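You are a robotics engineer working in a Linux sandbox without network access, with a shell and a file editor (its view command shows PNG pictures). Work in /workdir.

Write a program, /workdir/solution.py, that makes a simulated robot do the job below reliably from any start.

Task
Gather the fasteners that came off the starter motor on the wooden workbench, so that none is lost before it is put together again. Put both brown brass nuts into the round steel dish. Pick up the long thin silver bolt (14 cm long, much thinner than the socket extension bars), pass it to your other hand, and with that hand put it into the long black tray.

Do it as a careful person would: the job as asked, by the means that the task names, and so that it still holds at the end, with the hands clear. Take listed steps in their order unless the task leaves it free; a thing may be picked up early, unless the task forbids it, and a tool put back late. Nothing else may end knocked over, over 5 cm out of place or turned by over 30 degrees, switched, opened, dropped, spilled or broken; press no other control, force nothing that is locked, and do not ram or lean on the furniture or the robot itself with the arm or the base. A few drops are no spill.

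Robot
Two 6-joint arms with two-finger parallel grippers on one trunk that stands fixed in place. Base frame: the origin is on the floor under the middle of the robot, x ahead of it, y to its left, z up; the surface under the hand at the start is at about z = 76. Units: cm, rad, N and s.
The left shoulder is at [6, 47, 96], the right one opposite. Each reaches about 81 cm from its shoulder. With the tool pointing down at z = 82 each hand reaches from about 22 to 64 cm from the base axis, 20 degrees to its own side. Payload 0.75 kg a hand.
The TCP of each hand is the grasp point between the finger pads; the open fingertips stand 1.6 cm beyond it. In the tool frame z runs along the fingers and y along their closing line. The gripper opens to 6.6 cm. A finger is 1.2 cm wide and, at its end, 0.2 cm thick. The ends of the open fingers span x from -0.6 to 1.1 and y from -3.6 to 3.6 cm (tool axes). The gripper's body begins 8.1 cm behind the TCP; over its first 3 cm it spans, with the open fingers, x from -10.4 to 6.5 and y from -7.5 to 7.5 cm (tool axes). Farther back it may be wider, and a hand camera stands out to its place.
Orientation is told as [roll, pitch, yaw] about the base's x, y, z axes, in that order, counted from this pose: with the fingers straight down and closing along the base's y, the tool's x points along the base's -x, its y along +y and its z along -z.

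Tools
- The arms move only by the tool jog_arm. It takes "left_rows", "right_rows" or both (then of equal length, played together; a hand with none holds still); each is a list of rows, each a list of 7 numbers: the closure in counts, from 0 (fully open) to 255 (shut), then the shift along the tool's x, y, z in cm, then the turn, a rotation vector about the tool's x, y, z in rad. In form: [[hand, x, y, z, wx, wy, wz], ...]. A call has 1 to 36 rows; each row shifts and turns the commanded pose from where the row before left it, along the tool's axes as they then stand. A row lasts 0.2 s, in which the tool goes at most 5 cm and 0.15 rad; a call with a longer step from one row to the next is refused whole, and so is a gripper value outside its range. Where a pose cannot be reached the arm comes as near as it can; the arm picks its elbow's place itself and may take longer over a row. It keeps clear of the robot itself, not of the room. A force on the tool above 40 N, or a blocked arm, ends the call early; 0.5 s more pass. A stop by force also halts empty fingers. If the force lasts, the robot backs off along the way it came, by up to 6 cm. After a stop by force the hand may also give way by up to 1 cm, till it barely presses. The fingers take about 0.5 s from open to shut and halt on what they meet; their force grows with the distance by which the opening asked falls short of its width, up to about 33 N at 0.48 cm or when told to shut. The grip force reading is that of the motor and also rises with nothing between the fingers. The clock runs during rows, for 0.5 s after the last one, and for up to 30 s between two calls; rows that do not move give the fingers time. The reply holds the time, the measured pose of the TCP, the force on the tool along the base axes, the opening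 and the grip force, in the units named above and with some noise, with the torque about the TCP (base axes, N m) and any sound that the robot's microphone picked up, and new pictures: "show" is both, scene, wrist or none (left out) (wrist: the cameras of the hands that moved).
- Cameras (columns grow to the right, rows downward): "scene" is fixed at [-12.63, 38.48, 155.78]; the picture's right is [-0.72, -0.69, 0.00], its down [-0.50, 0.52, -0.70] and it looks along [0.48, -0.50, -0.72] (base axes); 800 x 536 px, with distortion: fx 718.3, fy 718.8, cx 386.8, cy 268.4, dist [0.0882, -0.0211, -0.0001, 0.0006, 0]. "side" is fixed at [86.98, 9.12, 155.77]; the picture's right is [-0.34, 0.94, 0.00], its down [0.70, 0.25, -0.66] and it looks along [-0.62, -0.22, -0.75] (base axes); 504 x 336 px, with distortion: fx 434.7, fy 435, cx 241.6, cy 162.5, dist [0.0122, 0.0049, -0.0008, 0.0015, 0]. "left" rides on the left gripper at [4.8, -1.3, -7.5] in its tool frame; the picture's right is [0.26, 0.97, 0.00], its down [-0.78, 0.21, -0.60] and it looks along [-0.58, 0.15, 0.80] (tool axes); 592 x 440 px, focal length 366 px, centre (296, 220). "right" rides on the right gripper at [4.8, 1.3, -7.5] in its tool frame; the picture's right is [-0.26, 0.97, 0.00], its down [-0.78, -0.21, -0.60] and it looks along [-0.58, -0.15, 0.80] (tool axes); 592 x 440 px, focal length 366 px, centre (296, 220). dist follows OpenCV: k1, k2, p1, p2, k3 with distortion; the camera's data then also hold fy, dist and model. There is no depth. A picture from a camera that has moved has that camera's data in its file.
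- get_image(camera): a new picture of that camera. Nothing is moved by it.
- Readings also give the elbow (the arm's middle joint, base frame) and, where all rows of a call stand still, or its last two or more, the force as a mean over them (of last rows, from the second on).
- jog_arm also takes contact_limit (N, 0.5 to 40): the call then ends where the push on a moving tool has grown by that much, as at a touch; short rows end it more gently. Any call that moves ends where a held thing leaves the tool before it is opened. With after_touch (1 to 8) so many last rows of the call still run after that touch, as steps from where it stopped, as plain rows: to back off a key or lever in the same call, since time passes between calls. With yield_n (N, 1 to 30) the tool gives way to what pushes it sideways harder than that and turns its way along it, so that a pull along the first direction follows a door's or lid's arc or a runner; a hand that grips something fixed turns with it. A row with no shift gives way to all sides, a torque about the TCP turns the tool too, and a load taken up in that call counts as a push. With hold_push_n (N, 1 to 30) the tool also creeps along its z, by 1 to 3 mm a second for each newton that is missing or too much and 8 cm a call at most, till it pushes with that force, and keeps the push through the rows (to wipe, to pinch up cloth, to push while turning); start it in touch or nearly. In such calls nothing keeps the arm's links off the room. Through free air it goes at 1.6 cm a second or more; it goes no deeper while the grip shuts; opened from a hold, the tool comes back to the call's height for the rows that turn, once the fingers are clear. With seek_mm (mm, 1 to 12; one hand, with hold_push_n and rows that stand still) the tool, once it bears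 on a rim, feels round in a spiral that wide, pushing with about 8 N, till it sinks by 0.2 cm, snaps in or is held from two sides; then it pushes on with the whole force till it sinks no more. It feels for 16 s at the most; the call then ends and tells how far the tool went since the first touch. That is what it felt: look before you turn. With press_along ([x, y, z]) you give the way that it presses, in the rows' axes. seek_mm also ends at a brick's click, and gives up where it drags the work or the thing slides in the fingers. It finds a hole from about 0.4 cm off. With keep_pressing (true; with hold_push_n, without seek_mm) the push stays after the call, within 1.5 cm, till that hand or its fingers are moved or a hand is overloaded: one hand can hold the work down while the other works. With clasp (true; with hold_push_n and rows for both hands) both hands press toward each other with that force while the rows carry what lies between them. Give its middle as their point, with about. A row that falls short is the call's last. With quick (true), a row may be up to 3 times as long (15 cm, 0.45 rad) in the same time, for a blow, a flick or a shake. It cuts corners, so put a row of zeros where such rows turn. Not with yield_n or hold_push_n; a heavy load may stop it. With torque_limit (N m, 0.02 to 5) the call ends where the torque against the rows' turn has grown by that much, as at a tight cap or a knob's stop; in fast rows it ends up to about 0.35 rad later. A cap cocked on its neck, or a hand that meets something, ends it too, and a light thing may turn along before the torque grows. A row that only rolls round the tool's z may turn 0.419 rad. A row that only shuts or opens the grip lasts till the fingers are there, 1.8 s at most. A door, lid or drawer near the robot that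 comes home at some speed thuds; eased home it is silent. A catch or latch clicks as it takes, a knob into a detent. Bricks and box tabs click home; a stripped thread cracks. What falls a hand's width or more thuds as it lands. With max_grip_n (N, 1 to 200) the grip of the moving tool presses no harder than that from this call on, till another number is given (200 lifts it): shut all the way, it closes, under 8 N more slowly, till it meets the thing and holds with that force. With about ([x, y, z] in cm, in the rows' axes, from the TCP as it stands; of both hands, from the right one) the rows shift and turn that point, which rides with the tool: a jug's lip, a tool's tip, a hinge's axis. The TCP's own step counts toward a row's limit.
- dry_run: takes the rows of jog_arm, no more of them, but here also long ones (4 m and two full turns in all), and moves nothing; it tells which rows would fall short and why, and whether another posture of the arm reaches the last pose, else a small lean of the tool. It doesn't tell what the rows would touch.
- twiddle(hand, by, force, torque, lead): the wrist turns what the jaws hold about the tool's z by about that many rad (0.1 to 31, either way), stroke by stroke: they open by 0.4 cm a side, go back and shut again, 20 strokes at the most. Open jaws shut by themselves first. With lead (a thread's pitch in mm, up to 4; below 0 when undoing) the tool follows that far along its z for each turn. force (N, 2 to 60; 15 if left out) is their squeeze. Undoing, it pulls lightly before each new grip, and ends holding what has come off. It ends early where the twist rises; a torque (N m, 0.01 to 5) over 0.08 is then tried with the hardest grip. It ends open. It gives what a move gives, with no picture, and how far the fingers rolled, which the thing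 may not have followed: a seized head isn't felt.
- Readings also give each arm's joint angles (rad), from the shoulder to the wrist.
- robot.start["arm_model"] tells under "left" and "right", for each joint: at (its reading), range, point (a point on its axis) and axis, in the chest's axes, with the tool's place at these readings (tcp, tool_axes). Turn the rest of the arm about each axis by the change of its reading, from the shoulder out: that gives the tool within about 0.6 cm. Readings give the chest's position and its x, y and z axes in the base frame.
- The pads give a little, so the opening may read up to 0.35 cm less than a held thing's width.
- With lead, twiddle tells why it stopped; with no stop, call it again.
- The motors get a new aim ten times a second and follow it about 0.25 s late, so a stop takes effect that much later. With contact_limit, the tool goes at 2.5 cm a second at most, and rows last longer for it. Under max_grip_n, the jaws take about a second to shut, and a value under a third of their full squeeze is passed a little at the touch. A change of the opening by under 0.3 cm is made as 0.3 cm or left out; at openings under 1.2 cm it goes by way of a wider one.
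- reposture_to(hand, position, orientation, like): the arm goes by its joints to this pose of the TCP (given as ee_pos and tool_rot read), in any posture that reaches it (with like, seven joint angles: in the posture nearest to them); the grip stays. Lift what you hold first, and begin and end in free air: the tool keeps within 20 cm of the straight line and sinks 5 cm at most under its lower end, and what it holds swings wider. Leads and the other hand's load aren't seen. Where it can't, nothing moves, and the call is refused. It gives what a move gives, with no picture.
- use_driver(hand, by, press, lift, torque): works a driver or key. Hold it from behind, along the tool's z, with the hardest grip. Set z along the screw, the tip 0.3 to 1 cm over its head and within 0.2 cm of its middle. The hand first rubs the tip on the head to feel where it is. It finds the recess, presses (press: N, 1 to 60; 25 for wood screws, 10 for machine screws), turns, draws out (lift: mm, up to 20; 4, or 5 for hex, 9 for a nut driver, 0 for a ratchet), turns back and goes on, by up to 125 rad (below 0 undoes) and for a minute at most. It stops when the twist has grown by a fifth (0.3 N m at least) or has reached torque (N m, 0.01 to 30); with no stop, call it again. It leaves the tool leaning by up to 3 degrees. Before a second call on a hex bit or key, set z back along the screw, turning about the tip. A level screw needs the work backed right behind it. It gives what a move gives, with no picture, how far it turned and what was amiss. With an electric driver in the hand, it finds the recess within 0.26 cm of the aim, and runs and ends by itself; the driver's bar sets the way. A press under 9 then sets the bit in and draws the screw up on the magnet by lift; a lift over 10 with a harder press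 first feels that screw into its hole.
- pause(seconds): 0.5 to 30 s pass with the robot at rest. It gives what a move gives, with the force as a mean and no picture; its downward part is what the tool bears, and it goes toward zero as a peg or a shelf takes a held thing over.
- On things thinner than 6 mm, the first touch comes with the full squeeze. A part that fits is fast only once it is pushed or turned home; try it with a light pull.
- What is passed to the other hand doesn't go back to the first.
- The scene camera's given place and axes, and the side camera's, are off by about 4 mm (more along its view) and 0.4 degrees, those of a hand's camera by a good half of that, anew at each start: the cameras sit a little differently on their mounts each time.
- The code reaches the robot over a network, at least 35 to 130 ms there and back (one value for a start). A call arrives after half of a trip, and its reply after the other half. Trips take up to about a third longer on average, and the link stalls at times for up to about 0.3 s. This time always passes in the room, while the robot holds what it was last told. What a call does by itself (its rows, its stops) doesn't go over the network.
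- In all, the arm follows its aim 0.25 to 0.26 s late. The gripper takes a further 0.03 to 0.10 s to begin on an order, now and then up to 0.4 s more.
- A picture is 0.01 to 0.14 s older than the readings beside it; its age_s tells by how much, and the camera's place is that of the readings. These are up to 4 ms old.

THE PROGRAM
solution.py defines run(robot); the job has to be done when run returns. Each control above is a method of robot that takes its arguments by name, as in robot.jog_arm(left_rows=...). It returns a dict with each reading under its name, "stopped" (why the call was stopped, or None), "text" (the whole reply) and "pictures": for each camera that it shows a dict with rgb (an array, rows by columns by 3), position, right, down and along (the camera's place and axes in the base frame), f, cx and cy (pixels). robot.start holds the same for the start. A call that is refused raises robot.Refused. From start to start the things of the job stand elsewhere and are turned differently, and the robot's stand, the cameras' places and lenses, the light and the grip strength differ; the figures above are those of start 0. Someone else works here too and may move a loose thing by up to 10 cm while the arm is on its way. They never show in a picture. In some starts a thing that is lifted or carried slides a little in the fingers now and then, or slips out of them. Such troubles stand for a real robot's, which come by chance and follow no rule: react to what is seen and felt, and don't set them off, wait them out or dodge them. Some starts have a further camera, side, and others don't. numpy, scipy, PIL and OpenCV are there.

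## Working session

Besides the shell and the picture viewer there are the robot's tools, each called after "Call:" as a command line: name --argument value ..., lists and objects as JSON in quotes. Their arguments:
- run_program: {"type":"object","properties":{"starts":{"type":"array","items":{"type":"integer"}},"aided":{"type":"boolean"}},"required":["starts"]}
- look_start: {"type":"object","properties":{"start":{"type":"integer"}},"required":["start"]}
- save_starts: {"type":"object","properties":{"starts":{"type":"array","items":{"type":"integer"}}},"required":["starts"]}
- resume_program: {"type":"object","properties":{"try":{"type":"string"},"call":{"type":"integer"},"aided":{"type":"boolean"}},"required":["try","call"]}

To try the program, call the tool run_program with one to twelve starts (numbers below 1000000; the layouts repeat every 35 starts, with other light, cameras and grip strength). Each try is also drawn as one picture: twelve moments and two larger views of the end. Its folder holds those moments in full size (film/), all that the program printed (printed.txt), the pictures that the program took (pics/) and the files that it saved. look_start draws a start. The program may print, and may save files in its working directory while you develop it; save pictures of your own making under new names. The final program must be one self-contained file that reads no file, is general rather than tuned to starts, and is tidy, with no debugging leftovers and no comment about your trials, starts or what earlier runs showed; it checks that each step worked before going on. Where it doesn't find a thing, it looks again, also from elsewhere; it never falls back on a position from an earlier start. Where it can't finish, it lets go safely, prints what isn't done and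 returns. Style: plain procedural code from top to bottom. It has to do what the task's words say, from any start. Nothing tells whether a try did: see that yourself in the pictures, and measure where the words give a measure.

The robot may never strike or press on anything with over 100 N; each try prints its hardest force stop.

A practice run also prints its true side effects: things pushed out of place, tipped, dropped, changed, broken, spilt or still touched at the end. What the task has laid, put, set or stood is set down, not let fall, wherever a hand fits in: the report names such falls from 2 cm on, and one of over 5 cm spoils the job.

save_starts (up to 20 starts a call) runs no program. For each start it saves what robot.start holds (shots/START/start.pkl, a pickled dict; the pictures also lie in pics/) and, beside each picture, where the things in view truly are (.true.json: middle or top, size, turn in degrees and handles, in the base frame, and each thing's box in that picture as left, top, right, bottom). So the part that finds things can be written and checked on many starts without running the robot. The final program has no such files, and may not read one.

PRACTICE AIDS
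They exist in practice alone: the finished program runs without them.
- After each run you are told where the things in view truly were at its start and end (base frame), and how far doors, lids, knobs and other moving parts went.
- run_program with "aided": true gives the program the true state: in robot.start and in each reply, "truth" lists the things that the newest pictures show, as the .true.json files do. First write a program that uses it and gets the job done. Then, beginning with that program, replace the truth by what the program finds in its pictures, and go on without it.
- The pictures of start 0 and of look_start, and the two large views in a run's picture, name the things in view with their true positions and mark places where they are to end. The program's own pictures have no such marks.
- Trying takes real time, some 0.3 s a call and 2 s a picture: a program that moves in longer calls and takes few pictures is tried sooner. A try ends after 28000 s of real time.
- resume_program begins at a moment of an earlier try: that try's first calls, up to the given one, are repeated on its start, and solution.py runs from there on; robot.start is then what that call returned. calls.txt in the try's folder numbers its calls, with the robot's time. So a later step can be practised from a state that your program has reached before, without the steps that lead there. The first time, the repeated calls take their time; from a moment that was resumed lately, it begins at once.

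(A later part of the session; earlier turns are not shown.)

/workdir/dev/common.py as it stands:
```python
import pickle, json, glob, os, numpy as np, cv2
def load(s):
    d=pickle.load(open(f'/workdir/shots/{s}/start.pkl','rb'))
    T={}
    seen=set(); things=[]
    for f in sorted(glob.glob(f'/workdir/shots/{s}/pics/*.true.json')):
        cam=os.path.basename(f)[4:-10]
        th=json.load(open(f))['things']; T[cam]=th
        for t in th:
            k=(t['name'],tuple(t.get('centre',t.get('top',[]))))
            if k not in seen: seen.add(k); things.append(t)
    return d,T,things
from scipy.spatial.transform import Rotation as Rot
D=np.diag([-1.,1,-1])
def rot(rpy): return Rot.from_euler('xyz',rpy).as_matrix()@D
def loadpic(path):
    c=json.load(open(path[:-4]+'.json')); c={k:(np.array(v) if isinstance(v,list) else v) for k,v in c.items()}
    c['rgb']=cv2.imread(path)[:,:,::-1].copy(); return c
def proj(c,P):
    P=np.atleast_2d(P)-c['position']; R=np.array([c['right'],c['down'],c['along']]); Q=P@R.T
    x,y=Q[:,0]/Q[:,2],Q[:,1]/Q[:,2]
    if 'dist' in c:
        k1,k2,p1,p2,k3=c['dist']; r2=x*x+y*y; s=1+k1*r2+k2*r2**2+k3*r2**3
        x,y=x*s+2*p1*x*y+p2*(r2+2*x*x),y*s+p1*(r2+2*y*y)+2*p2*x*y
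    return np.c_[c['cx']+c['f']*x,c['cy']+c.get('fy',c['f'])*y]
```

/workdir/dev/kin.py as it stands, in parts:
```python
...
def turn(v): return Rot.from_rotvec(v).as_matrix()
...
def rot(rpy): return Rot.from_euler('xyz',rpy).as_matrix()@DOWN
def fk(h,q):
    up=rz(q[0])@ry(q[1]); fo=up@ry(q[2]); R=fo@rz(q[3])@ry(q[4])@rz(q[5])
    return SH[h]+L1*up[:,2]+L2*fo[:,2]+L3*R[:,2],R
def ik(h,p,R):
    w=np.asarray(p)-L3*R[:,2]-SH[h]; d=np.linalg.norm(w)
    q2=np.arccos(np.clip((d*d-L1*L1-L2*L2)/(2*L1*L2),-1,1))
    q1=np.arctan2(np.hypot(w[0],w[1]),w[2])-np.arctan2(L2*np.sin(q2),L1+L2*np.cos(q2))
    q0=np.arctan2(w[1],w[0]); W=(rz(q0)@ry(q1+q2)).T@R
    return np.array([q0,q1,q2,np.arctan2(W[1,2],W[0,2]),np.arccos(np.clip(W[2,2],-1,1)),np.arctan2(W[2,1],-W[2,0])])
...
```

Call:
run_program --starts '[14,27]' --aided true

```text
start 14: the program ran to its end; ended at 91 s after 51 calls; force stops 0; side effects: none; picture: runs/004_start14/film.png
truly, at the start (base frame, cm): terminal nut middle [36.1, 11.6, 76.3], turned -6.0 degrees; steel parts dish middle [47.7, -4.7, 78.1], turned -75.0 degrees; terminal nut middle [47.1, 20.7, 76.3], turned 107.0 degrees; 5 mm through bolt middle [40.0, 14.0, 76.3], turned -90.0 degrees; black tray top [33.8, -28.3, 76.4], turned -156.0 degrees; parts tray middle [33.8, -28.3, 78.8], turned -156.0 degrees; pinion middle [58.2, 23.9, 81.4], turned to 0.0 degrees (shut 0.0, open 360.0); left case latch middle [55.8, -16.7, 76.5], turned to 0.0 degrees (shut -90.0, open 0.0); swivel adapter middle [62.0, -15.6, 78.0], turned -180.0 degrees; swivel block middle [62.0, -16.5, 78.0], turned to -0.0 degrees (shut -40.0, open 40.0); swivel adapter's drive middle [62.0, -17.5, 78.0], turned to 0.0 degrees (shut -40.0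, open 40.0); starter motor middle [67.7, 17.6, 79.6], turned -117.0 degrees; tee bar head middle [64.5, -20.4, 77.9], slid to -0.0 (shut -4.9, open 4.9); sliding tee bar middle [64.8, -20.4, 78.0], turned 180.0 degrees; right case latch middle [55.8, -36.0, 76.5], turned to 0.0 degrees (shut -90.0, open 0.0); long extension bar middle [66.8, -21.8, 78.0], turned 0.0 degrees
truly, at the end (base frame, cm): terminal nut middle [36.1, 11.6, 76.3], turned -6.0 degrees; steel parts dish middle [47.7, -4.7, 78.1], turned -75.0 degrees; terminal nut middle [47.1, 20.7, 76.3], turned 107.0 degrees; 5 mm through bolt middle [40.0, 14.0, 76.3], turned -90.0 degrees; black tray top [33.8, -28.3, 76.4], turned -156.0 degrees; pinion middle [58.2, 23.9, 81.4], turned to 0.0 degrees (shut 0.0, open 360.0); parts tray middle [33.8, -28.3, 78.8], turned -156.0 degrees; starter motor middle [67.7, 17.6, 79.6], turned -117.0 degrees; right case latch middle [55.8, -36.0, 76.5], turned to 0.0 degrees (shut -90.0, open 0.0); black hex key middle [69.0, 5.7, 76.2], turned 2.0 degrees; left case latch middle [55.8, -16.7, 76.5], turned to 0.0 degrees (shut -90.0, open 0.0); small hex key middle [72.5, 4.4, 76.6], turned -134.0 degrees; 8 mm deep socket middle [76.0, 33.4, 76.6], turned 43.0 degrees
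truly, parts that move: pinion turns from 0 (shut) to 360 (open) degrees: 0 at the start, 0 to 0 on the way, 0 at the end; left case latch turns from -90 (shut) to 0 (open) degrees: 0 at the start, 0 to 0 on the way, 0 at the end; swivel block turns from -40 (shut) to 40 (open) degrees: -0 at the start, -0 to -0 on the way, -0 at the end; swivel adapter's drive turns from -40 (shut) to 40 (open) degrees: 0 at the start, 0 to 0 on the way, 0 at the end; tee bar head slides from -49 (shut) to 49 (open) mm: -0 at the start, -0 to -0 on the way, -0 at the end; right case latch turns from -90 (shut) to 0 (open) degrees: 0 at the start, 0 to 0 on the way, 0 at the end
1 ] meas [-0.8   0.79  0.96  0.    1.39 -0.11] [0.798, 0.595, 0.0, 1.15, 0.0, 1.393, 0.105]
1 lag mrad [ 1.69 14.77  3.71  9.8   5.72 -1.31] [1.1, -2.1, 3.7] [-0.33, -0.22, -0.03]
1 lag mrad [ 0.61 13.85  2.34  9.91  4.05 -2.46]
-1 lag mrad [ -1.41 -34.39  -1.27   1.24  -9.71   0.97] [4.2, -4.2, -5.9] [0.37, 0.22, -0.04]
-1 lag mrad [ -1.48 -31.44  -2.4    1.24  -4.47   0.62]
1 lag mrad [ 2.42 15.21  5.07  5.86  6.59  2.02] [1.8, -2.0, 3.4] [-0.34, -0.22, 0.03]
1 lag mrad [ 1.91 13.34  4.96  5.29  3.47  3.45]
left q [-0.86  0.92  0.8  -0.02  1.03  0.05] meas [-0.86  0.91  0.79 -0.01  1.05  0.04] [0.855, 0.717, 0.0, 0.984, 0.016, 1.049, -0.044]
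1 lag mrad [ 1.04  1.49 22.2   4.38 -2.66  1.91] [3.2, -1.5, 4.5] [-0.3, -0.15, 0.0]
1 lag mrad [ 1.05  1.37 17.26  3.38 -2.46  0.34]
-1 lag mrad [ -3.72 -39.6   -1.38   0.95  -8.54  -9.59] [1.0, -0.1, -6.4] [0.39, 0.17, -0.06]
-1 lag mrad [ -3.19 -39.06   0.72   0.73  -8.05  -7.25]
1 lag mrad [ 1.49 14.59 -0.01  6.8  10.24  1.47] [1.7, -3.4, 5.1] [-0.27, -0.1, 0.06]
1 lag mrad [ 0.35 12.2   0.44  6.79  8.23  0.24]
right q [0.39 0.12 1.84 0.   1.18 0.39] meas [0.39 0.11 1.85 0.01 1.18 0.39] [0.391, -0.087, 0.0, 2.044, 0.009, 1.187, 0.387]
1 lag mrad [  8.56  15.12   6.1  -11.27   4.88  14.42] [2.5, 0.1, 5.7] [0.06, -0.44, 0.08]
1 lag mrad [  7.77  16.34   3.5  -11.81   5.38  13.9 ]
-1 lag mrad [  0.13 -19.86  -4.74 -11.65 -10.29   1.85] [0.0, 2.0, -7.7] [-0.15, 0.4, -0.05]
-1 lag mrad [  1.81 -18.84  -3.31 -11.95  -8.44   9.71]
1 lag mrad [ 4.89 13.59  9.96 -4.65  3.07  6.39] [2.5, -0.2, 4.0] [0.12, -0.42, 0.07]
1 lag mrad [ 2.38 12.07  8.17 -5.11  3.25  6.19]
time_s: 90.6
left_ee_pos: [34.64, 21.63, 90.74]
left_tool_rot: [0.114, -0.14, -0.88]
left_wrist_force: [0.2, 0.6, 4.7]
left_ft_torque: [-0.05, -0.14, -0.05]
left_gripper_width: 6.6
left_grip_force: 0.0
left_joint angles: [0.777, 0.108, 0.0, 1.979, -0.126, 0.909, -0.024]
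left_elbow: [12.5, 40.6, 125. [34.68 21.61 90.81]
60 every row is in reach
60.3 every row is in reach
60.5 left hand would fall short: row 1 (row 1: joint 2 at its end (1 is at the shoulder); short by 0.4 cm and 0.017 rad; no clear posture reaches the last pose from here; it does with the tool turned by [-0.192, -0.192, 0.0] rad about the base axes)
60.7 left hand would fall short: row 1 (row 1: joint 2 at its end (1 is at the shoulder); short by 0.7 cm and 0.017 rad; no clear posture reaches the last pose from here; it does with the tool turned by [-0.192, -0.192, 0.0] rad about the base axes)

start 27: the program ran to its end; ended at 95 s after 51 calls; force stops 0; side effects: none; picture: runs/004_start27/film.png
truly, at the start (base frame, cm): terminal nut middle [34.4, 25.9, 76.3], turned 123.0 degrees; steel parts dish middle [40.5, -3.7, 78.1], turned -162.0 degrees; terminal nut middle [48.5, 13.2, 76.3], turned 166.0 degrees; 5 mm through bolt middle [40.0, 9.0, 76.3], turned -90.0 degrees; black tray top [41.0, -36.2, 76.4], turned 119.0 degrees; pinion middle [58.2, 18.9, 81.4], turned to 0.0 degrees (shut 0.0, open 360.0); left case latch middle [55.8, -21.7, 76.5], turned to 0.0 degrees (shut -90.0, open 0.0); parts tray middle [41.0, -36.2, 78.8], turned 119.0 degrees; swivel adapter middle [62.0, -20.6, 78.0], turned -180.0 degrees; swivel block middle [62.0, -21.5, 78.0], turned to -0.0 degrees (shut -40.0, open 40.0); swivel adapter's drive middle [62.0, -22.5, 78.0], turned to 0.0 degrees (shut -40.0, open 40.0); starter motor middle [67.7, 12.6, 79.6], turned -117.0 degrees; tee bar head middle [64.5, -25.4, 77.9], slid to -0.0 (shut -4.9, open 4.9); sliding tee bar middle [64.8, -25.4, 78.0], turned -180.0 degrees; drive adapter middle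 [69.7, -16.5, 76.9], turned -112.0 degrees; long extension bar middle [66.8, -26.8, 78.0], turned 0.0 degrees
truly, at the end (base frame, cm): terminal nut middle [34.4, 25.9, 76.3], turned 123.0 degrees; steel parts dish middle [40.5, -3.7, 78.1], turned -162.0 degrees; terminal nut middle [48.5, 13.2, 76.3], turned 166.0 degrees; 5 mm through bolt middle [40.0, 9.0, 76.3], turned -90.0 degrees; black tray top [41.0, -36.2, 76.4], turned 119.0 degrees; pinion middle [58.2, 18.9, 81.4], turned to 0.0 degrees (shut 0.0, open 360.0); parts tray middle [41.0, -36.2, 78.8], turned 119.0 degrees; starter motor middle [67.7, 12.6, 79.6], turned -117.0 degrees; right case latch middle [55.8, -41.0, 76.5], turned to 0.0 degrees (shut -90.0, open 0.0); black hex key middle [69.0, 0.7, 76.2], turned 2.0 degrees; left case latch middle [55.8, -21.7, 76.5], turned to 0.0 degrees (shut -90.0, open 0.0); swivel adapter's drive middle [62.0, -22.5, 78.0], turned to 0.0 degrees (shut -40.0, open 40.0); swivel block middle [62.0, -21.5, 78.0], turned to -0.0 degrees (shut -40.0, open 40.0); swivel adapter middle [62.0, -20.6, 78.0], turned -180.0 degrees; tee bar head middle [64.5, -25.4, 77.9], slid to -0.0 (shut -4.9, open 4.9); sliding tee bar middle [64.8, -25.4, 78.0], turned -180.0 degrees
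truly, parts that move: pinion turns from 0 (shut) to 360 (open) degrees: 0 at the start, 0 to 0 on the way, 0 at the end; left case latch turns from -90 (shut) to 0 (open) degrees: 0 at the start, 0 to 0 on the way, 0 at the end; swivel block turns from -40 (shut) to 40 (open) degrees: -0 at the start, -0 to -0 on the way, -0 at the end; swivel adapter's drive turns from -40 (shut) to 40 (open) degrees: 0 at the start, 0 to 0 on the way, 0 at the end; tee bar head slides from -49 (shut) to 49 (open) mm: -0 at the start, -0 to -0 on the way, -0 at the end; right case latch turns from -90 (shut) to 0 (open) degrees: 0 at the start, 0 to 0 on the way, 0 at the end
 7.38 -0.01  1.9 ]
-1 lag mrad [ -4.28 -32.93  -7.21  -0.66  -3.73  -3.76] [0.7, -0.1, -6.7] [0.28, 0.17, -0.09]
-1 lag mrad [ -3.1  -33.36  -1.89  -1.21  -5.6   -2.43]
1 lag mrad [ 1.66 18.83 -2.48  6.89  8.6   1.17] [2.5, -2.4, 4.4] [-0.26, -0.14, 0.08]
1 lag mrad [ 1.87 17.33 -3.96  5.19  6.48  1.52]
left q [-0.86  0.92  0.8  -0.02  1.03  0.05] meas [-0.86  0.91  0.8  -0.02  1.04  0.04] [0.859, 0.712, 0.0, 0.997, 0.017, 1.042, -0.044]
1 lag mrad [ 4.2  10.72  5.3   4.35  6.    2.24] [2.0, -2.3, 4.9] [-0.33, -0.16, 0.03]
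1 lag mrad [3.73 8.54 2.96 4.08 6.54 1.82]
-1 lag mrad [ -2.07 -37.78  -1.63  -5.07 -10.72  -0.27] [1.2, -1.0, -6.1] [0.35, 0.14, -0.03]
-1 lag mrad [ -1.79 -35.95  -3.15  -3.9   -4.93   0.8 ]
1 lag mrad [ 1.   12.4   5.63  4.9   3.87  3.66] [2.4, -1.8, 2.9] [-0.3, -0.12, 0.07]
1 lag mrad [0.83 9.26 6.12 3.23 0.64 4.08]
right q [0.39 0.12 1.84 0.   1.18 0.39] meas [0.39 0.1  1.85 0.01 1.18 0.38] [0.386, -0.091, 0.0, 2.049, 0.012, 1.185, 0.382]
1 lag mrad [ 6.39 16.39  1.01 -6.8  13.37 12.88] [1.6, 0.2, 4.7] [0.01, -0.32, 0.04]
1 lag mrad [ 6.41 15.54 -0.16 -8.58 11.73 13.61]
-1 lag mrad [  1.02 -16.49  -6.16 -17.92  -8.01   2.37] [-0.1, 0.4, -6.2] [-0.03, 0.32, -0.05]
-1 lag mrad [  2.66 -14.84  -3.39 -17.28  -7.36   3.9 ]
1 lag mrad [  7.57  18.3   -1.22 -10.24   9.65  11.3 ] [1.9, -0.3, 3.9] [0.0, -0.33, 0.06]
1 lag mrad [  5.05  18.12  -3.75 -10.45  10.25   8.99]
time_s: 94.3
left_ee_pos: [41.02, 14.89, 94.53]
left_tool_rot: [-0.133, 0.178, -1.295]
left_wrist_force: [0.0, 0.4, 4.3]
left_ft_torque: [-0.03, 0.06, 0.03]
left_gripper_width: 6.61
left_grip_force: 0.0
left_joint angles: [0.735, 0.609, 0.0, 1.068, 0.019, 1.686, -0.55]
left_elbow: [22.41, 32.21, 117 [41.01 14.9  94.81]
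60 every row is in reach
60.3 left hand would fall short: row 1 (row 1: joint 2 at its end (1 is at the shoulder); short by 0.8 cm and 0.035 rad; no clear posture reaches the last pose from here; it does with the tool turned by [-0.262, 0.0, 0.0] rad about the base axes)
60.5 left hand would fall short: row 1 (row 1: joint 2 at its end (1 is at the shoulder); short by 1.1 cm and 0.052 rad; no clear posture reaches the last pose from here; it does with the tool turned by [-0.192, -0.192, 0.0] rad about the base axes)
60.7 left hand would fall short: row 1 (row 1: joint 2 at its end (1 is at the shoulder); short by 1.5 cm and 0.07 rad; no clear posture reaches the last pose from here; it does with the tool turned by [-0.192, -0.192, 0.0] rad about the base axes)
```

```bash
cd /workdir; ls runs runs/004_start14 runs/004_start14/pics | head -40; head -32 runs/004_start14/printed.txt | cut -c1-200
```

```text
runs:
003_start0
004_start14
004_start27

runs/004_start14:
calls.txt
film
film.png
log.pkl
pics
printed.txt
solution.py

runs/004_start14/pics:
000_left.json
000_left.png
000_right.json
000_right.png
000_scene.json
000_scene.png
000_side.json
000_side.png
037_left.json
037_left.png
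039_left.json
039_left.png
040_left.json
040_left.png
041_left.json
041_left.png
043_left.json
043_left.png
044_left.json
044_left.png
046_left.json
046_left.png
047_left.json
047_left.png
049_left.json
left q [-0.74  0.16  1.8   0.    1.19 -0.74] meas [-0.74  0.17  1.8  -0.    1.18 -0.75] [0.744, -0.031, 0.0, 1.998, 0.002, 1.183, 0.744]
1 lag mrad [ 0.65 19.65  2.83  9.93 10.59 -1.56] [0.5, -1.4, 4.6] [-0.33, -0.29, 0.08]
1 lag mrad [-0.38 17.93  1.22  8.59  9.07 -2.25]
-1 lag mrad [ -5.68 -17.56 -13.47   1.29   1.46  -6.72] [1.0, -0.5, -7.2] [0.34, 0.25, -0.07]
-1 lag mrad [ -4.55 -17.3  -10.81   2.71   1.4   -6.17]
1 lag mrad [ 3.94 19.49  2.42  7.38 14.13  1.94] [0.2, -1.7, 4.9] [-0.29, -0.26, 0.06]
1 lag mrad [ 1.71 18.01  0.93  7.64 12.13  1.4 ]
left q [-0.8   0.81  0.94  0.    1.4  -0.1 ] meas [-0.8   0.79  0.96  0.    1.39 -0.11] [0.798, 0.595, 0.0, 1.15, 0.0, 1.393, 0.105]
1 lag mrad [ 1.69 14.77  3.71  9.8   5.72 -1.31] [1.1, -2.1, 3.7] [-0.33, -0.22, -0.03]
1 lag mrad [ 0.61 13.85  2.34  9.91  4.05 -2.46]
-1 lag mrad [ -1.41 -34.39  -1.27   1.24  -9.71   0.97] [4.2, -4.2, -5.9] [0.37, 0.22, -0.04]
-1 lag mrad [ -1.48 -31.44  -2.4    1.24  -4.47   0.62]
1 lag mrad [ 2.42 15.21  5.07  5.86  6.59  2.02] [1.8, -2.0, 3.4] [-0.34, -0.22, 0.03]
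1 lag mrad [ 1.91 13.34  4.96  5.29  3.47  3.45]
left q [-0.86  0.92  0.8  -0.02  1.03  0.05] meas [-0.86  0.91  0.79 -0.01  1.05  0.04] [0.855, 0.717, 0.0, 0.984, 0.016, 1.049, -0.044]
1 lag mrad [ 1.04  1.49 22.2   4.38 -2.66  1.91] [3.2, -1.5, 4.5] [-0.3, -0.15, 0.0]
1 lag mrad [ 1.05  1.37 17.26  3.38 -2.46  0.34]
-1 lag mrad [ -3.72 -39.6   -1.38   0.95  -8.54  -9.59] [1.0, -0.1, -6.4] [0.39, 0.17, -0.06]
-1 lag mrad [ -3.19 -39.06   0.72   0.73  -8.05  -7.25]
1 lag mrad [ 1.49 14.59 -0.01  6.8  10.24  1.47] [1.7, -3.4, 5.1] [-0.27, -0.1, 0.06]
1 lag mrad [ 0.35 12.2   0.44  6.79  8.23  0.24]
right q [0.39 0.12 1.84 0.   1.18 0.39] meas [0.39 0.11 1.85 0.01 1.18 0.39] [0.391, -0.087, 0.0, 2.044, 0.009, 1.187, 0.387]
1 lag mrad [  8.56  15.12   6.1  -11.27   4.88  14.42] [2.5, 0.1, 5.7] [0.06, -0.44, 0.08]
1 lag mrad [  7.77  16.34   3.5  -11.81   5.38  13.9 ]
-1 lag mrad [  0.13 -19.86  -4.74 -11.65 -10.29   1.85] [0.0, 2.0, -7.7] [-0.15, 0.4, -0.05]
-1 lag mrad [  1.81 -18.84  -3.31 -11.95  -8.44   9.71]
1 lag mrad [ 4.89 13.59  9.96 -4.65  3.07  6.39] [2.5, -0.2, 4.0] [0.12, -0.42, 0.07]
1 lag mrad [ 2.38 12.07  8.17 -5.11  3.25  6.19]
time_s: 90.6
left_ee_pos: [34.64, 21.63, 90.74]
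left_tool_rot: [0.114, -0.14, -0.88]
left_wrist_force: [0.2, 0.6, 4.7]
```

```bash
cd /workdir; cat > dev/fit_err.py <<'E'
import sys; sys.path.insert(0,'/workdir/dev')
from common import *
from kin import *
from scipy.optimize import least_squares
np.set_printoptions(precision=2,suppress=True,linewidth=200)
def nutpix(c,P):
    im=c['rgb'].astype(np.float32)+4; r=np.log(im[...,0]/im[...,1]); r=cv2.GaussianBlur(r,(0,0),1); r-=np.median(r[im[...,1]>80])
    sat=cv2.GaussianBlur(np.log(im[...,0]/im[...,2]),(0,0),1)
    m=((r>0.1)&(sat>0.4)).astype(np.uint8); m=cv2.morphologyEx(m,cv2.MORPH_CLOSE,np.ones((3,3)))
    cs,_=cv2.findContours(m,cv2.RETR_EXTERNAL,cv2.CHAIN_APPROX_NONE)
    u=proj(c,P)[0]; dist=(np.array(P)-c['position'])@c['along']; rad=0.7*366/dist
    best=None
    for k in cs:
        h=cv2.convexHull(k); M=cv2.moments(h)
        if not 0.55<M['m00']/(np.pi*rad**2)<2: continue
        q=np.array([M['m10'],M['m01']])/M['m00']
        if np.linalg.norm(q-u)<60 and 15<q[0]<577 and 15<q[1]<425: best=q
    return best
for run in sys.argv[1:]:
    T,log=pickle.load(open(run+'/log.pkl','rb'))
    nuts=[t['centre'] for t in T if t['name']=='terminal nut']
    obs=[]
    for h,p,R,r in log:
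        if not r['pictures']: continue
        c=r['pictures']['left']; p,R=np.array(r['left_ee_pos']),rot(r['left_tool_rot'])
        for n in nuts:
            u=nutpix(c,n)
            if u is not None: obs.append((c,p,R,np.array(n),u))
    def res(x,mode):
        out=[]
        for c,p,R,n,u in obs:
            cp=R.T@(c['position']-p); A=np.array([c['right'],c['down'],c['along']])@R
            if mode=='joint':
                p2,R2=fk('left',ik('left',p,R)+x[:6]); p2=p2+R2@x[6:9]
            elif mode=='tool': R2=R@turn(x[:3]); p2=p+R@x[6:9]
            elif mode=='base': R2=turn(x[:3])@R; p2=p+x[6:9]
            else: R2=R; p2=p
            B=A@R2.T
            out+=list(proj(dict(c,position=p2+R2@cp,right=B[0],down=B[1],along=B[2]),n)[0]-u)
        return np.r_[out,x[:6]*10,x[6:]*1.0]
    for mode in('none','tool','base','joint'):
        s=least_squares(res,np.zeros(9),args=(mode,)); print(run,len(obs),mode,'rms',np.sqrt(np.mean(s.fun[:-9]**2)).round(2),np.degrees(s.x[:6]),s.x[6:])
    print(s.fun[:-9].round(0))
    print([ (fk('left',ik('left',p,R)+s.x[:6])[0]-p).round(1).tolist() for c,p,R,n,u in obs[::3]])
E
python3 dev/fit_err.py runs/004_start14 runs/004_start27
```

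```text
runs/004_start14 21 none rms 17.16 [0. 0. 0. 0. 0. 0.] [0. 0. 0.]
runs/004_start14 21 tool rms 12.84 [-4.11 -2.7  -0.8  -0.    0.    0.  ] [ 1.37 -0.7  -1.72]
runs/004_start14 21 base rms 5.14 [ 4.38 -4.17 -4.22  0.   -0.   -0.  ] [-0.4   0.18  0.29]
runs/004_start14 21 joint rms 0.63 [-1.21 -0.5   0.29  4.35  0.26 -0.23] [-0.23 -0.16  0.23]
[ 0. -1.  0.  0. -1.  0. -0.  0. -1.  0.  1.  0.  1. -0. -1. -1.  0. -1.  0.  1. -0. -0. -0.  1.  0.  0.  0. -0. -1. -0. -0.  1.  1. -0.  1.  0. -0.  0. -1.  0.  1. -0.]
[[0.0, 0.5, 0.0], [-0.0, 0.7, -0.0], [-0.1, 0.5, -0.0], [0.3, 0.5, 0.4], [0.4, 0.3, 0.6], [-0.0, 0.6, 0.0], [-0.0, 0.7, -0.0]]
runs/004_start27 19 none rms 12.71 [0. 0. 0. 0. 0. 0.] [0. 0. 0.]
runs/004_start27 19 tool rms 8.0 [ 0.24  5.27 -2.09  0.    0.    0.  ] [-1.23 -0.75 -0.28]
runs/004_start27 19 base rms 3.2 [-3.63  6.21  3.65  0.   -0.    0.  ] [1.09 0.3  0.65]
runs/004_start27 19 joint rms 0.4 [ 1.56 -0.44  0.3  -3.95  0.36 -0.27] [-0.04 -0.03  0.05]
[ 0.  0. -0.  1.  0.  0.  0. -0. -0.  0.  1.  0.  0.  0. -0. -0. -0. -0.  0. -0. -0. -0.  1. -0. -1. -1. -1.  0. -1.  0. -0.  0.  1. -0. -1.  0. -0. -1.]
[[-0.2, 0.1, 0.1], [-0.1, -0.1, 0.5], [0.0, -0.0, 0.6], [-0.1, 0.2, 0.2], [0.0, 0.0, 0.6], [-0.2, 0.3, 0.0], [-0.2, 0.1, 0.3]]
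```

```bash
cd /workdir; cat > dev/tips.py <<'E'
import sys; sys.path.insert(0,'/workdir/dev')
from common import *
from scipy.optimize import least_squares
from scipy import ndimage as ndi
np.set_printoptions(precision=3,suppress=True,linewidth=200)
CAM={'left':(np.array([4.77,-1.265,-7.51]),np.array([[0.256,0.967,0],[-0.776,0.206,-0.597],[-0.577,0.153,0.802]]))}
CAM['right']=(CAM['left'][0]*[1,-1,1],np.array([[-0.256,0.967,0],[-0.776,-0.206,-0.597],[-0.577,-0.153,0.802]]))
def pr(h,P,d=0):
    Q=(np.atleast_2d(P)-CAM[h][0]-d)@CAM[h][1].T; return Q[:,:2]/Q[:,2:]*366.3+[296,220]
# mean silhouettes
for h in CAM:
    acc=[]
    for s in range(35):
        d,T,th=load(s); im=d['pictures'][h]['rgb'].astype(np.float32)
        acc.append((im.max(2)<70).astype(np.float32))
    m=np.mean(acc,0); o=cv2.resize((m*255).astype(np.uint8),None,fx=1.5,fy=1.5); o=cv2.cvtColor(o,cv2.COLOR_GRAY2BGR)
    for sg in(1,-1):
        for a,b in(([1.1,3.3*sg,1.45],[0.1,3.3*sg,1.45]),([0.1,3.3*sg,1.45],[-1.3,3.3*sg,-4.6]),([1.1,3.3*sg,1.45],[2.7,3.3*sg,-4.2]),([1.1,3.5*sg,1.45],[2.7,5.2*sg,-4.2])):
            u=pr(h,[a,b])*1.5; cv2.line(o,tuple(u[0].astype(int)),tuple(u[1].astype(int)),(0,0,255),1)
    cv2.imwrite(f'dev/a_{h}.png',o)
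cv2.imwrite('dev/a.png',np.hstack([cv2.imread(f'dev/a_{h}.png') for h in CAM]))
E
python3 dev/tips.py
cat > dev/sift.py <<'E'
import sys,time; sys.path.insert(0,'/workdir/dev')
from common import *
from kin import *
from scipy.optimize import least_squares
np.set_printoptions(precision=2,suppress=True,linewidth=200)
mask=np.full((440,592),255,np.uint8)
cv2.fillPoly(mask,[np.array([(190,85),(190,145),(20,440),(0,440),(0,85)]),np.array([(420,148),(392,193),(440,440),(592,440),(592,235)])],0)
for run in sys.argv[1:]:
    T,log=pickle.load(open(run+'/log.pkl','rb'))
    V=[]
    for h,p,R,r in log:
        if not r['pictures']: continue
        c=r['pictures']['left']; p,R=np.array(r['left_ee_pos']),rot(r['left_tool_rot'])
        t=time.time(); k,de=cv2.SIFT_create(contrastThreshold=0.01).detectAndCompute(cv2.cvtColor(c['rgb'],cv2.COLOR_RGB2GRAY),mask)
        V.append(dict(q=ik('left',p,R),cp=R.T@(c['position']-p),A=np.array([c['right'],c['down'],c['along']])@R,x=np.array([[(a.pt[0]-296)/366.3,(a.pt[1]-220)/366.3,1] for a in k]),de=de))
    print([len(v['x']) for v in V],time.time()-t)
    for sub in([0,1,2,3],[4,5,6,7],[8,9,10,11],[12,13,14,15],range(16)):
        M=[]
        for i in sub:
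            for j in sub:
                if i<j:
                    m=[a for a,b in cv2.BFMatcher().knnMatch(V[i]['de'],V[j]['de'],k=2) if a.distance<0.7*b.distance]
                    if len(m)>=6: M.append((i,j,V[i]['x'][[a.queryIdx for a in m]],V[j]['x'][[a.trainIdx for a in m]]))
        def res(x):
            P={}
            for i in sub:
                p,R=fk('left',V[i]['q']+x); P[i]=(p+R@V[i]['cp'],V[i]['A']@R.T)
            out=[]
            for i,j,a,b in M:
                t=P[j][0]-P[i][0]; a=a@P[i][1]; b=b@P[j][1]
                na,nb=np.cross(t,a),np.cross(t,b)
                out.append(366*(na*b).sum(1)/np.sqrt((na**2).sum(1)+(nb**2).sum(1)))
            return np.concatenate(out+[x/np.radians([2,1,1,4,3,3])*0.5])
        x=np.zeros(6)
        for sc in(8,2,0.7): s=least_squares(res,x,loss='cauchy',f_scale=sc); x=s.x
        print(list(sub)[:4],[len(m[2]) for m in M][:6],np.degrees(x),np.median(np.abs(s.fun)).round(2))
E
python3 dev/sift.py runs/004_start14 runs/004_start27
```

```text
[403, 408, 305, 446, 466, 126, 285, 336, 348, 361, 322, 131, 186, 502, 430, 454] 0.037270307540893555
[0, 1, 2, 3] [16, 11, 24, 34, 21, 20] [ 0.   -0.88  2.13  3.77 -1.31 -2.89] 1.18
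[4, 5, 6, 7] [6, 6, 22] [ -0.     6.6   30.32  21.81 -56.51  12.88] 3.27
[8, 9, 10, 11] [46, 13, 9, 7, 7] [  0.   -26.43   1.5    4.81  23.     1.07] 1.75
[12, 13, 14, 15] [9, 13, 23, 56, 16] [ 0.    3.02 -2.3   4.69  1.7   0.59] 0.82
[0, 1, 2, 3] [16, 11, 24, 12, 13, 15] [ 0.   -0.59  0.7   4.46  0.35  0.01] 1.63
[496, 674, 563, 503, 698, 274, 513, 401, 471, 309, 408, 585, 719, 609, 615, 368] 0.04003643989562988
[0, 1, 2, 3] [15, 17, 8, 28, 10] [ -0.   -11.16  -1.09  -2.34   3.61   1.82] 1.16
[4, 5, 6, 7] [7, 11, 11, 6, 9, 15] [-0.    0.05  6.88 -6.77 -6.9   7.58] 12.39
[8, 9, 10, 11] [9, 26, 15] [ -0.    30.71 -19.09 -19.87  -3.38 -12.59] 1.45
[12, 13, 14, 15] [18, 11, 13, 13, 6] [ 0.    0.48 -1.75 -4.94  0.5  -6.22] 2.34
[0, 1, 2, 3] [15, 17, 8, 8, 7, 11] [-0.    0.21  0.13 -3.97  0.17 -0.28] 1.07
```

View /workdir/dev/a.png

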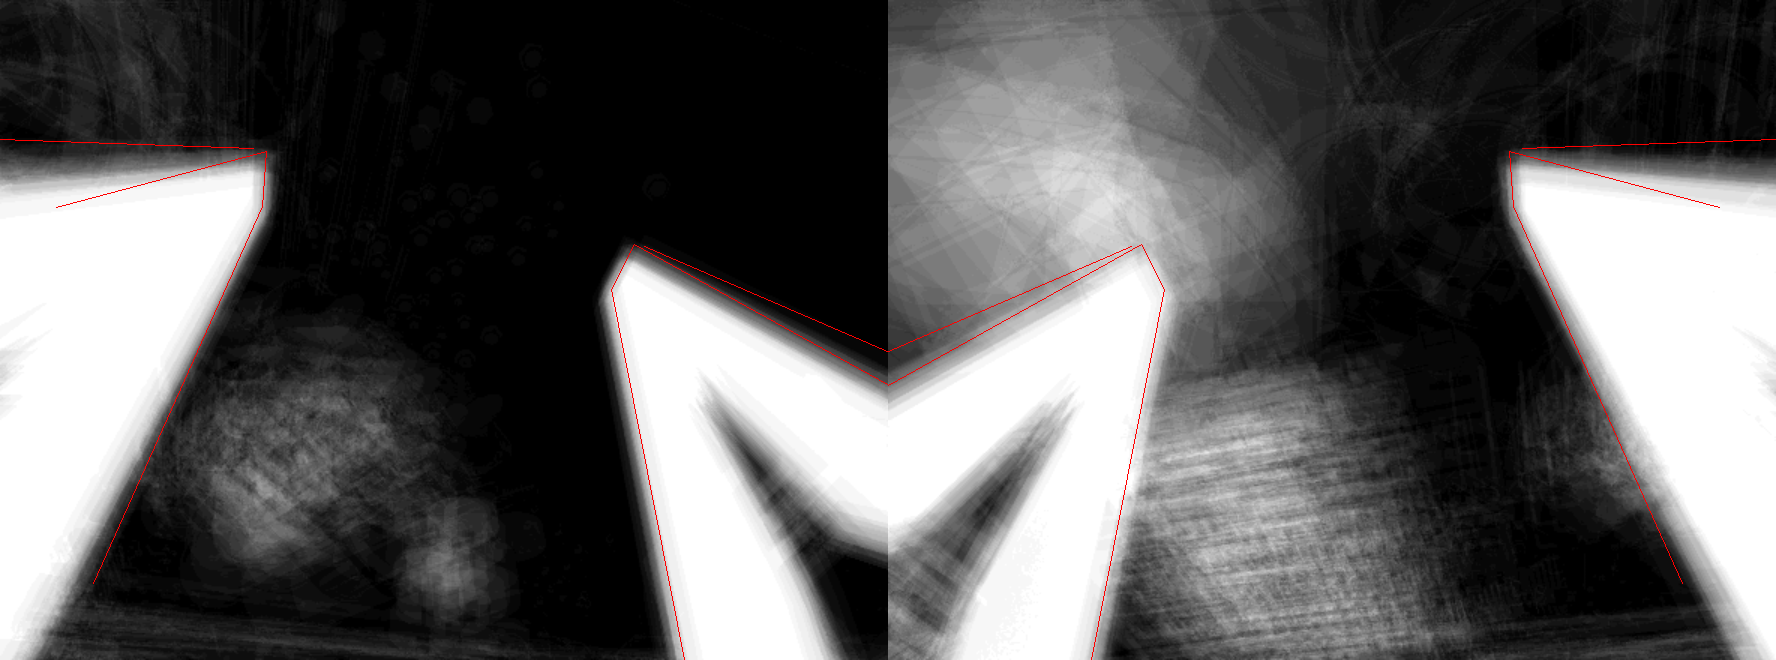

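```bash
cd /workdir; cat > dev/sift2.py <<'E'
import sys,time; sys.path.insert(0,'/workdir/dev')
from common import *
from kin import *
from scipy.optimize import least_squares
np.set_printoptions(precision=2,suppress=True,linewidth=200)
mask=np.full((440,592),255,np.uint8)
cv2.fillPoly(mask,[np.array([(190,85),(190,145),(20,440),(0,440),(0,85)]),np.array([(420,148),(392,193),(440,440),(592,440),(592,235)])],0)
S=0.1; xs=np.arange(20,85,S); ys=np.arange(-25,50,S)
G=np.stack(np.meshgrid(xs,ys,indexing='ij'),-1); G=np.concatenate([G,np.full(G.shape[:2]+(1,),76.2)],-1)
tiles=[]
for run in sys.argv[1:]:
    T,log=pickle.load(open(run+'/log.pkl','rb'))
    V=[]
    for h,p,R,r in log:
        if not r['pictures']: continue
        c=r['pictures']['left']; p,R=np.array(r['left_ee_pos']),rot(r['left_tool_rot'])
        uv=proj(c,G.reshape(-1,3)).reshape(G.shape[:2]+(2,)).astype(np.float32); uv[(G-c['position'])@c['along']<1]=-1
        g=cv2.GaussianBlur(c['rgb'].astype(np.float32).mean(2),(0,0),0.8)
        g=np.log(g+8); g=np.clip(128+170*np.tanh(2*(g-cv2.GaussianBlur(g,(0,0),8))),0,255).astype(np.uint8)
        top=cv2.remap(g,uv,None,cv2.INTER_LINEAR); m=cv2.erode(cv2.remap(mask,uv,None,cv2.INTER_NEAREST),np.ones((15,15)))
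        if len(V)<2: tiles.append(top)
        sift=cv2.SIFT_create(600,contrastThreshold=0.015)
        k=list({a.pt:a for a in sift.detect(top,m)}.values())
        for a in k: a.angle=0
        k,de=sift.compute(top,k)
        P=np.array([[xs[0]+a.pt[1]*S,ys[0]+a.pt[0]*S,76.2] for a in k])
        V.append(dict(q=ik('left',p,R),cp=R.T@(c['position']-p),x=(P-c['position'])@R,P=P,de=de))
    print([len(v['x']) for v in V])
    for sub in([0,1,2,3],[4,5,6,7],[8,9,10,11],[12,13,14,15],range(16)):
        M=[]
        for i in sub:
            for j in sub:
                if i<j:
                    near=(np.linalg.norm(V[i]['P'][:,None]-V[j]['P'],axis=2)<8).astype(np.uint8)
                    m=[k[0] for k in cv2.BFMatcher().knnMatch(V[i]['de'],V[j]['de'],k=2,mask=near) if len(k)==2 and k[0].distance<0.7*k[1].distance and k[0].distance<250]
                    if len(m)>=3: M.append((i,j,V[i]['x'][[a.queryIdx for a in m]],V[j]['x'][[a.trainIdx for a in m]]))
        def res(x,sc):
            P={}
            for i in sub:
                p,R=fk('left',V[i]['q']+x); P[i]=(p+R@V[i]['cp'],R)
            out=[]
            for i,j,a,b in M:
                a=a@P[i][1].T; b=b@P[j][1].T; a=a/a[:,2:]; b=b/b[:,2:]
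                d=(P[i][0]+a*(76.1-P[i][0][2])-P[j][0]-b*(76.1-P[j][0][2]))[:,:2]; e=(a-b)[:,:2]; n=np.linalg.norm(e,axis=1); e=e/n[:,None]
                out.append(np.c_[(d[:,0]*e[:,1]-d[:,1]*e[:,0])/0.08,(d*e).sum(1)/(0.08+0.3*n)])
            o=np.concatenate(out); r2=(o**2).sum(1,keepdims=True)/sc**2+1e-9
            return np.r_[(o*np.sqrt(np.log1p(r2)/r2)).ravel(),x/np.radians([2,1,1,4,3,3])]
        x=np.zeros(6)
        for sc in(10,3,1): s=least_squares(res,x,args=(sc,)); x=s.x
        print(list(sub)[:4],[len(m[2]) for m in M][:6],np.degrees(x),np.mean(np.linalg.norm(s.fun[:-6].reshape(-1,2),axis=1)<1.2).round(2))
cv2.imwrite('dev/a.png',np.hstack(tiles[:2]))
E
python3 dev/sift2.py runs/004_start14 runs/004_start27
```

```text
[230, 293, 248, 352, 161, 22, 321, 114, 73, 273, 41, 70, 127, 292, 285, 253]
[0, 1, 2, 3] [37, 22, 18, 77, 11, 14] [-0.    3.17  1.45  4.15 -0.87  1.4 ] 0.36
[4, 5, 6, 7] [4, 24] [-0.    3.27  1.7   0.91 -1.42  4.03] 0.32
[8, 9, 10, 11] [7, 6, 4] [ 0.    0.28 -0.28  4.34  0.95 -0.04] 0.47
[12, 13, 14, 15] [3, 9, 8, 28, 36, 8] [-0.    1.48 -0.81  4.6   1.53 -0.49] 0.3
[0, 1, 2, 3] [37, 22, 18, 12, 4, 3] [-0.    0.89  0.08  4.38  0.35  0.11] 0.19
[187, 293, 259, 256, 212, 28, 239, 81, 217, 55, 145, 195, 255, 219, 222, 145]
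[0, 1, 2, 3] [19, 18, 15, 68, 9, 12] [ 0.    1.1  -0.87 -3.81  0.83  0.2 ] 0.25
[4, 5, 6, 7] [7, 4, 3, 18] [ 0.    2.61  1.72 -7.94  1.39  2.99] 0.06
[8, 9, 10, 11] [14, 28, 4, 14] [-0.   -0.13 -0.01 -3.54  0.66  0.1 ] 0.45
[12, 13, 14, 15] [9, 5, 5, 7] [-0.   -0.12  0.06 -3.97  0.34 -0.89] 0.5
[0, 1, 2, 3] [19, 18, 15, 10, 4, 14] [-0.    0.31 -0.02 -3.97  0.25 -0.42] 0.3
```

View /workdir/dev/a.png

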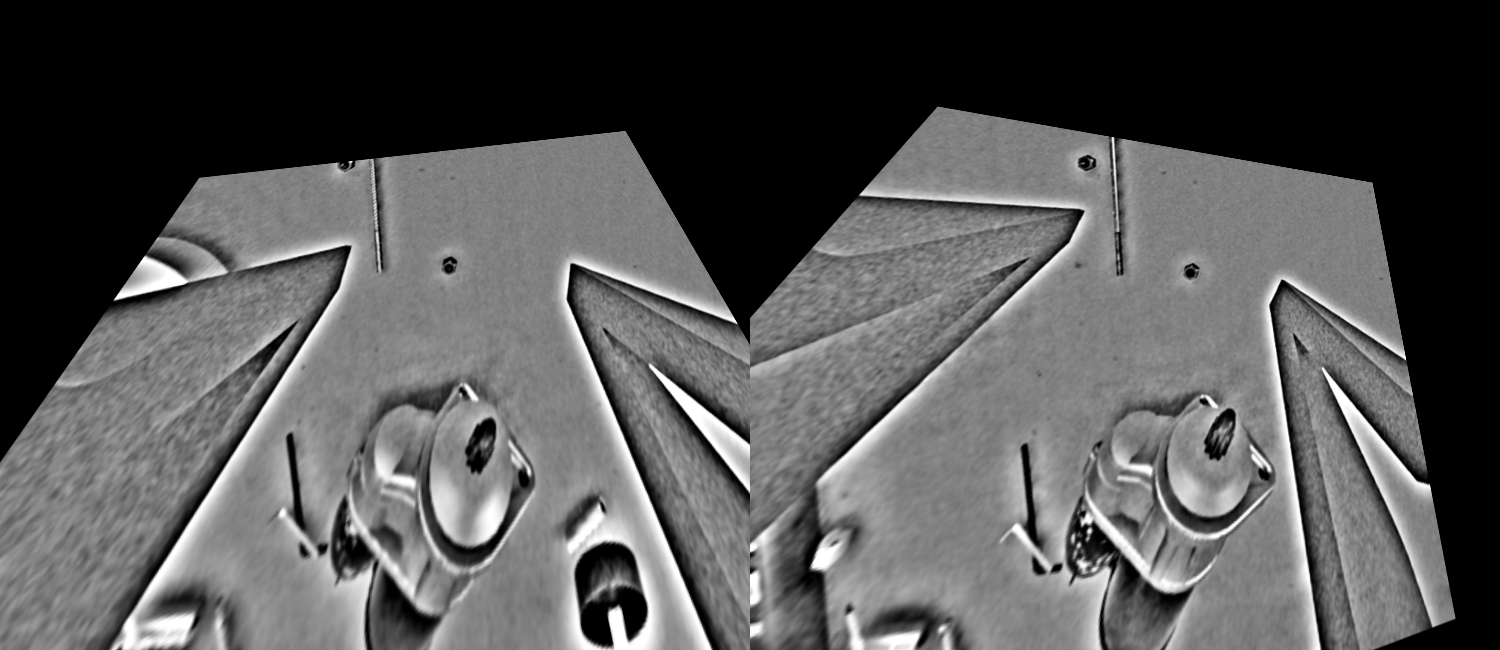

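Call:
save_starts --starts '[35,36,37,38,39,40,41,42,43,44,45,46,47,48,49,50,51,52,53,54]'

```text
shots/35: start.pkl, pics/000_scene.true.json, pics/000_right.true.json, pics/000_left.true.json, pics/000_side.true.json
shots/36: start.pkl, pics/000_scene.true.json, pics/000_right.true.json, pics/000_left.true.json, pics/000_side.true.json
shots/37: start.pkl, pics/000_scene.true.json, pics/000_right.true.json, pics/000_left.true.json, pics/000_side.true.json
shots/38: start.pkl, pics/000_scene.true.json, pics/000_right.true.json, pics/000_left.true.json, pics/000_side.true.json
shots/39: start.pkl, pics/000_scene.true.json, pics/000_right.true.json, pics/000_left.true.json, pics/000_side.true.json
shots/40: start.pkl, pics/000_scene.true.json, pics/000_right.true.json, pics/000_left.true.json, pics/000_side.true.json
shots/41: start.pkl, pics/000_scene.true.json, pics/000_right.true.json, pics/000_left.true.json, pics/000_side.true.json
shots/42: start.pkl, pics/000_scene.true.json, pics/000_right.true.json, pics/000_left.true.json, pics/000_side.true.json
shots/43: start.pkl, pics/000_scene.true.json, pics/000_right.true.json, pics/000_left.true.json, pics/000_side.true.json
shots/44: start.pkl, pics/000_scene.true.json, pics/000_right.true.json, pics/000_left.true.json, pics/000_side.true.json
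shots/45: start.pkl, pics/000_scene.true.json, pics/000_right.true.json, pics/000_left.true.json, pics/000_side.true.json
shots/46: start.pkl, pics/000_scene.true.json, pics/000_right.true.json, pics/000_left.true.json, pics/000_side.true.json
shots/47: start.pkl, pics/000_scene.true.json, pics/000_right.true.json, pics/000_left.true.json, pics/000_side.true.json
shots/48: start.pkl, pics/000_scene.true.json, pics/000_right.true.json, pics/000_left.true.json, pics/000_side.true.json
shots/49: start.pkl, pics/000_scene.true.json, pics/000_right.true.json, pics/000_left.true.json, pics/000_side.true.json
shots/50: start.pkl, pics/000_scene.true.json, pics/000_right.true.json, pics/000_left.true.json, pics/000_side.true.json
shots/51: start.pkl, pics/000_scene.true.json, pics/000_right.true.json, pics/000_left.true.json, pics/000_side.true.json
shots/52: start.pkl, pics/000_scene.true.json, pics/000_right.true.json, pics/000_left.true.json, pics/000_side.true.json
shots/53: start.pkl, pics/000_scene.true.json, pics/000_right.true.json, pics/000_left.true.json, pics/000_side.true.json
shots/54: start.pkl, pics/000_scene.true.json, pics/000_right.true.json, pics/000_left.true.json, pics/000_side.true.json
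```

Call:
save_starts --starts '[55,56,57,58,59,60,61,62,63,64,65,66,67,68,69,92,127,162,197,232]'

```text
shots/55: start.pkl, pics/000_scene.true.json, pics/000_right.true.json, pics/000_left.true.json, pics/000_side.true.json
shots/56: start.pkl, pics/000_scene.true.json, pics/000_right.true.json, pics/000_left.true.json, pics/000_side.true.json
shots/57: start.pkl, pics/000_scene.true.json, pics/000_right.true.json, pics/000_left.true.json, pics/000_side.true.json
shots/58: start.pkl, pics/000_scene.true.json, pics/000_right.true.json, pics/000_left.true.json, pics/000_side.true.json
shots/59: start.pkl, pics/000_scene.true.json, pics/000_right.true.json, pics/000_left.true.json, pics/000_side.true.json
shots/60: start.pkl, pics/000_scene.true.json, pics/000_right.true.json, pics/000_left.true.json, pics/000_side.true.json
shots/61: start.pkl, pics/000_scene.true.json, pics/000_right.true.json, pics/000_left.true.json, pics/000_side.true.json
shots/62: start.pkl, pics/000_scene.true.json, pics/000_right.true.json, pics/000_left.true.json, pics/000_side.true.json
shots/63: start.pkl, pics/000_scene.true.json, pics/000_right.true.json, pics/000_left.true.json, pics/000_side.true.json
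shots/64: start.pkl, pics/000_scene.true.json, pics/000_right.true.json, pics/000_left.true.json, pics/000_side.true.json
shots/65: start.pkl, pics/000_scene.true.json, pics/000_right.true.json, pics/000_left.true.json, pics/000_side.true.json
shots/66: start.pkl, pics/000_scene.true.json, pics/000_right.true.json, pics/000_left.true.json, pics/000_side.true.json
shots/67: start.pkl, pics/000_scene.true.json, pics/000_right.true.json, pics/000_left.true.json, pics/000_side.true.json
shots/68: start.pkl, pics/000_scene.true.json, pics/000_right.true.json, pics/000_left.true.json, pics/000_side.true.json
shots/69: start.pkl, pics/000_scene.true.json, pics/000_right.true.json, pics/000_left.true.json, pics/000_side.true.json
shots/92: start.pkl, pics/000_scene.true.json, pics/000_right.true.json, pics/000_left.true.json, pics/000_side.true.json
shots/127: start.pkl, pics/000_scene.true.json, pics/000_right.true.json, pics/000_left.true.json, pics/000_side.true.json
shots/162: start.pkl, pics/000_scene.true.json, pics/000_right.true.json, pics/000_left.true.json, pics/000_side.true.json
shots/197: start.pkl, pics/000_scene.true.json, pics/000_right.true.json, pics/000_left.true.json, pics/000_side.true.json
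shots/232: start.pkl, pics/000_scene.true.json, pics/000_right.true.json, pics/000_left.true.json, pics/000_side.true.json
```

```bash
cd /workdir
python3 - <<'E'
import sys; sys.path.insert(0,'/workdir/dev')
from common import *
np.set_printoptions(precision=2,suppress=True,linewidth=200)
S=sorted(int(s) for s in os.listdir('shots'))
for cam in('left','right','scene'):
    B=[]
    for s in S:
        d,T,th=load(s); im=d['pictures'][cam]['rgb'].astype(np.float32); L=np.log(im+4)
        y=(L[...,0]+L[...,1])/2-L[...,2]; m=(y>0.2)&(im[...,1]>40)
        col=np.median(im[m],0); noise=np.median(np.abs(y-cv2.blur(y,(5,5)))[m])
        B.append([s,*col,np.median(y[m]),np.median((L[...,0]-L[...,1])[m]),noise*100])
    B=np.array(B); print(cam,'R G B yellow red noise'); print(np.percentile(B[:,1:],[0,5,50,95,100],axis=0)); print('darkest',B[np.argsort(B[:,2])[:4],0],'brightest',B[np.argsort(-B[:,2])[:4],0],'least yellow',B[np.argsort(B[:,4])[:4],0],'noisy',B[np.argsort(-B[:,6])[:4],0])
d,T,th=load(35); print([ (t['name'],t['centre']) for t in th if 'centre' in t][:5], d['pictures']['scene']['position'], list(d['pictures']))
tiles=[]
for s in S:
    d,T,th=load(s); im=d['pictures']['left']['rgb']
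    for t in T['left']:
        if t['name']=='terminal nut' and 'box' in t:
            b=t['box']; cx,cy=(b[0]+b[2])//2,(b[1]+b[3])//2
            if 16<cx<570 and 16<cy<420: tiles.append(cv2.resize(im[cy-16:cy+16,cx-16:cx+16,::-1],(96,96),interpolation=cv2.INTER_NEAREST)); break
n=len(tiles)//14*14
cv2.imwrite('dev/a.png',np.vstack([np.hstack(tiles[i:i+14]) for i in range(0,n,14)]))
E
```

```text
left R G B yellow red noise
[[ 96.    91.    63.     0.24  -0.02   0.3 ]
 [105.7   98.    66.7    0.31   0.01   0.37]
 [130.   123.    86.     0.39   0.06   0.63]
 [179.2  167.8  117.6    0.47   0.12   1.21]
 [198.   186.   137.     0.48   0.15   1.4 ]]
darkest [ 11.  47. 232.  61.] brightest [37. 26. 31.  7.] least yellow [ 5.  1. 48. 33.] noisy [64. 27. 47. 68.]
right R G B yellow red noise
[[ 88.    80.    54.     0.22  -0.13   0.35]
 [ 96.1   92.    63.7    0.26   0.     0.43]
 [130.   120.    85.     0.38   0.07   0.66]
 [161.6  153.6  109.6    0.45   0.12   1.12]
 [199.   180.   124.     0.51   0.16   1.58]]
darkest [45. 68. 11. 28.] brightest [ 4. 38. 65. 31.] least yellow [127. 197.   5.  26.] noisy [11. 64. 30. 50.]
scene R G B yellow red noise
[[ 94.    92.    62.     0.25  -0.03   0.3 ]
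 [101.4   95.7   65.     0.3    0.02   0.35]
 [134.   126.    88.     0.4    0.06   0.61]
 [185.2  169.8  117.6    0.47   0.13   1.16]
 [254.   253.   187.     0.48   0.2    1.34]]
darkest [ 3. 23. 24. 28.] brightest [22.  4. 44. 65.] least yellow [ 53.  22. 197.  51.] noisy [45. 41. 60. 47.]
[('terminal nut', [30.8, 10.4, 76.3]), ('steel parts dish', [38.3, -1.6, 78.1]), ('terminal nut', [45.2, 17.6, 76.3]), ('5 mm through bolt', [40.0, 9.0, 76.3]), ('parts tray', [36.7, -27.5, 78.8])] [ 96.78  10.08 140.88] ['scene', 'right', 'left', 'side']
```

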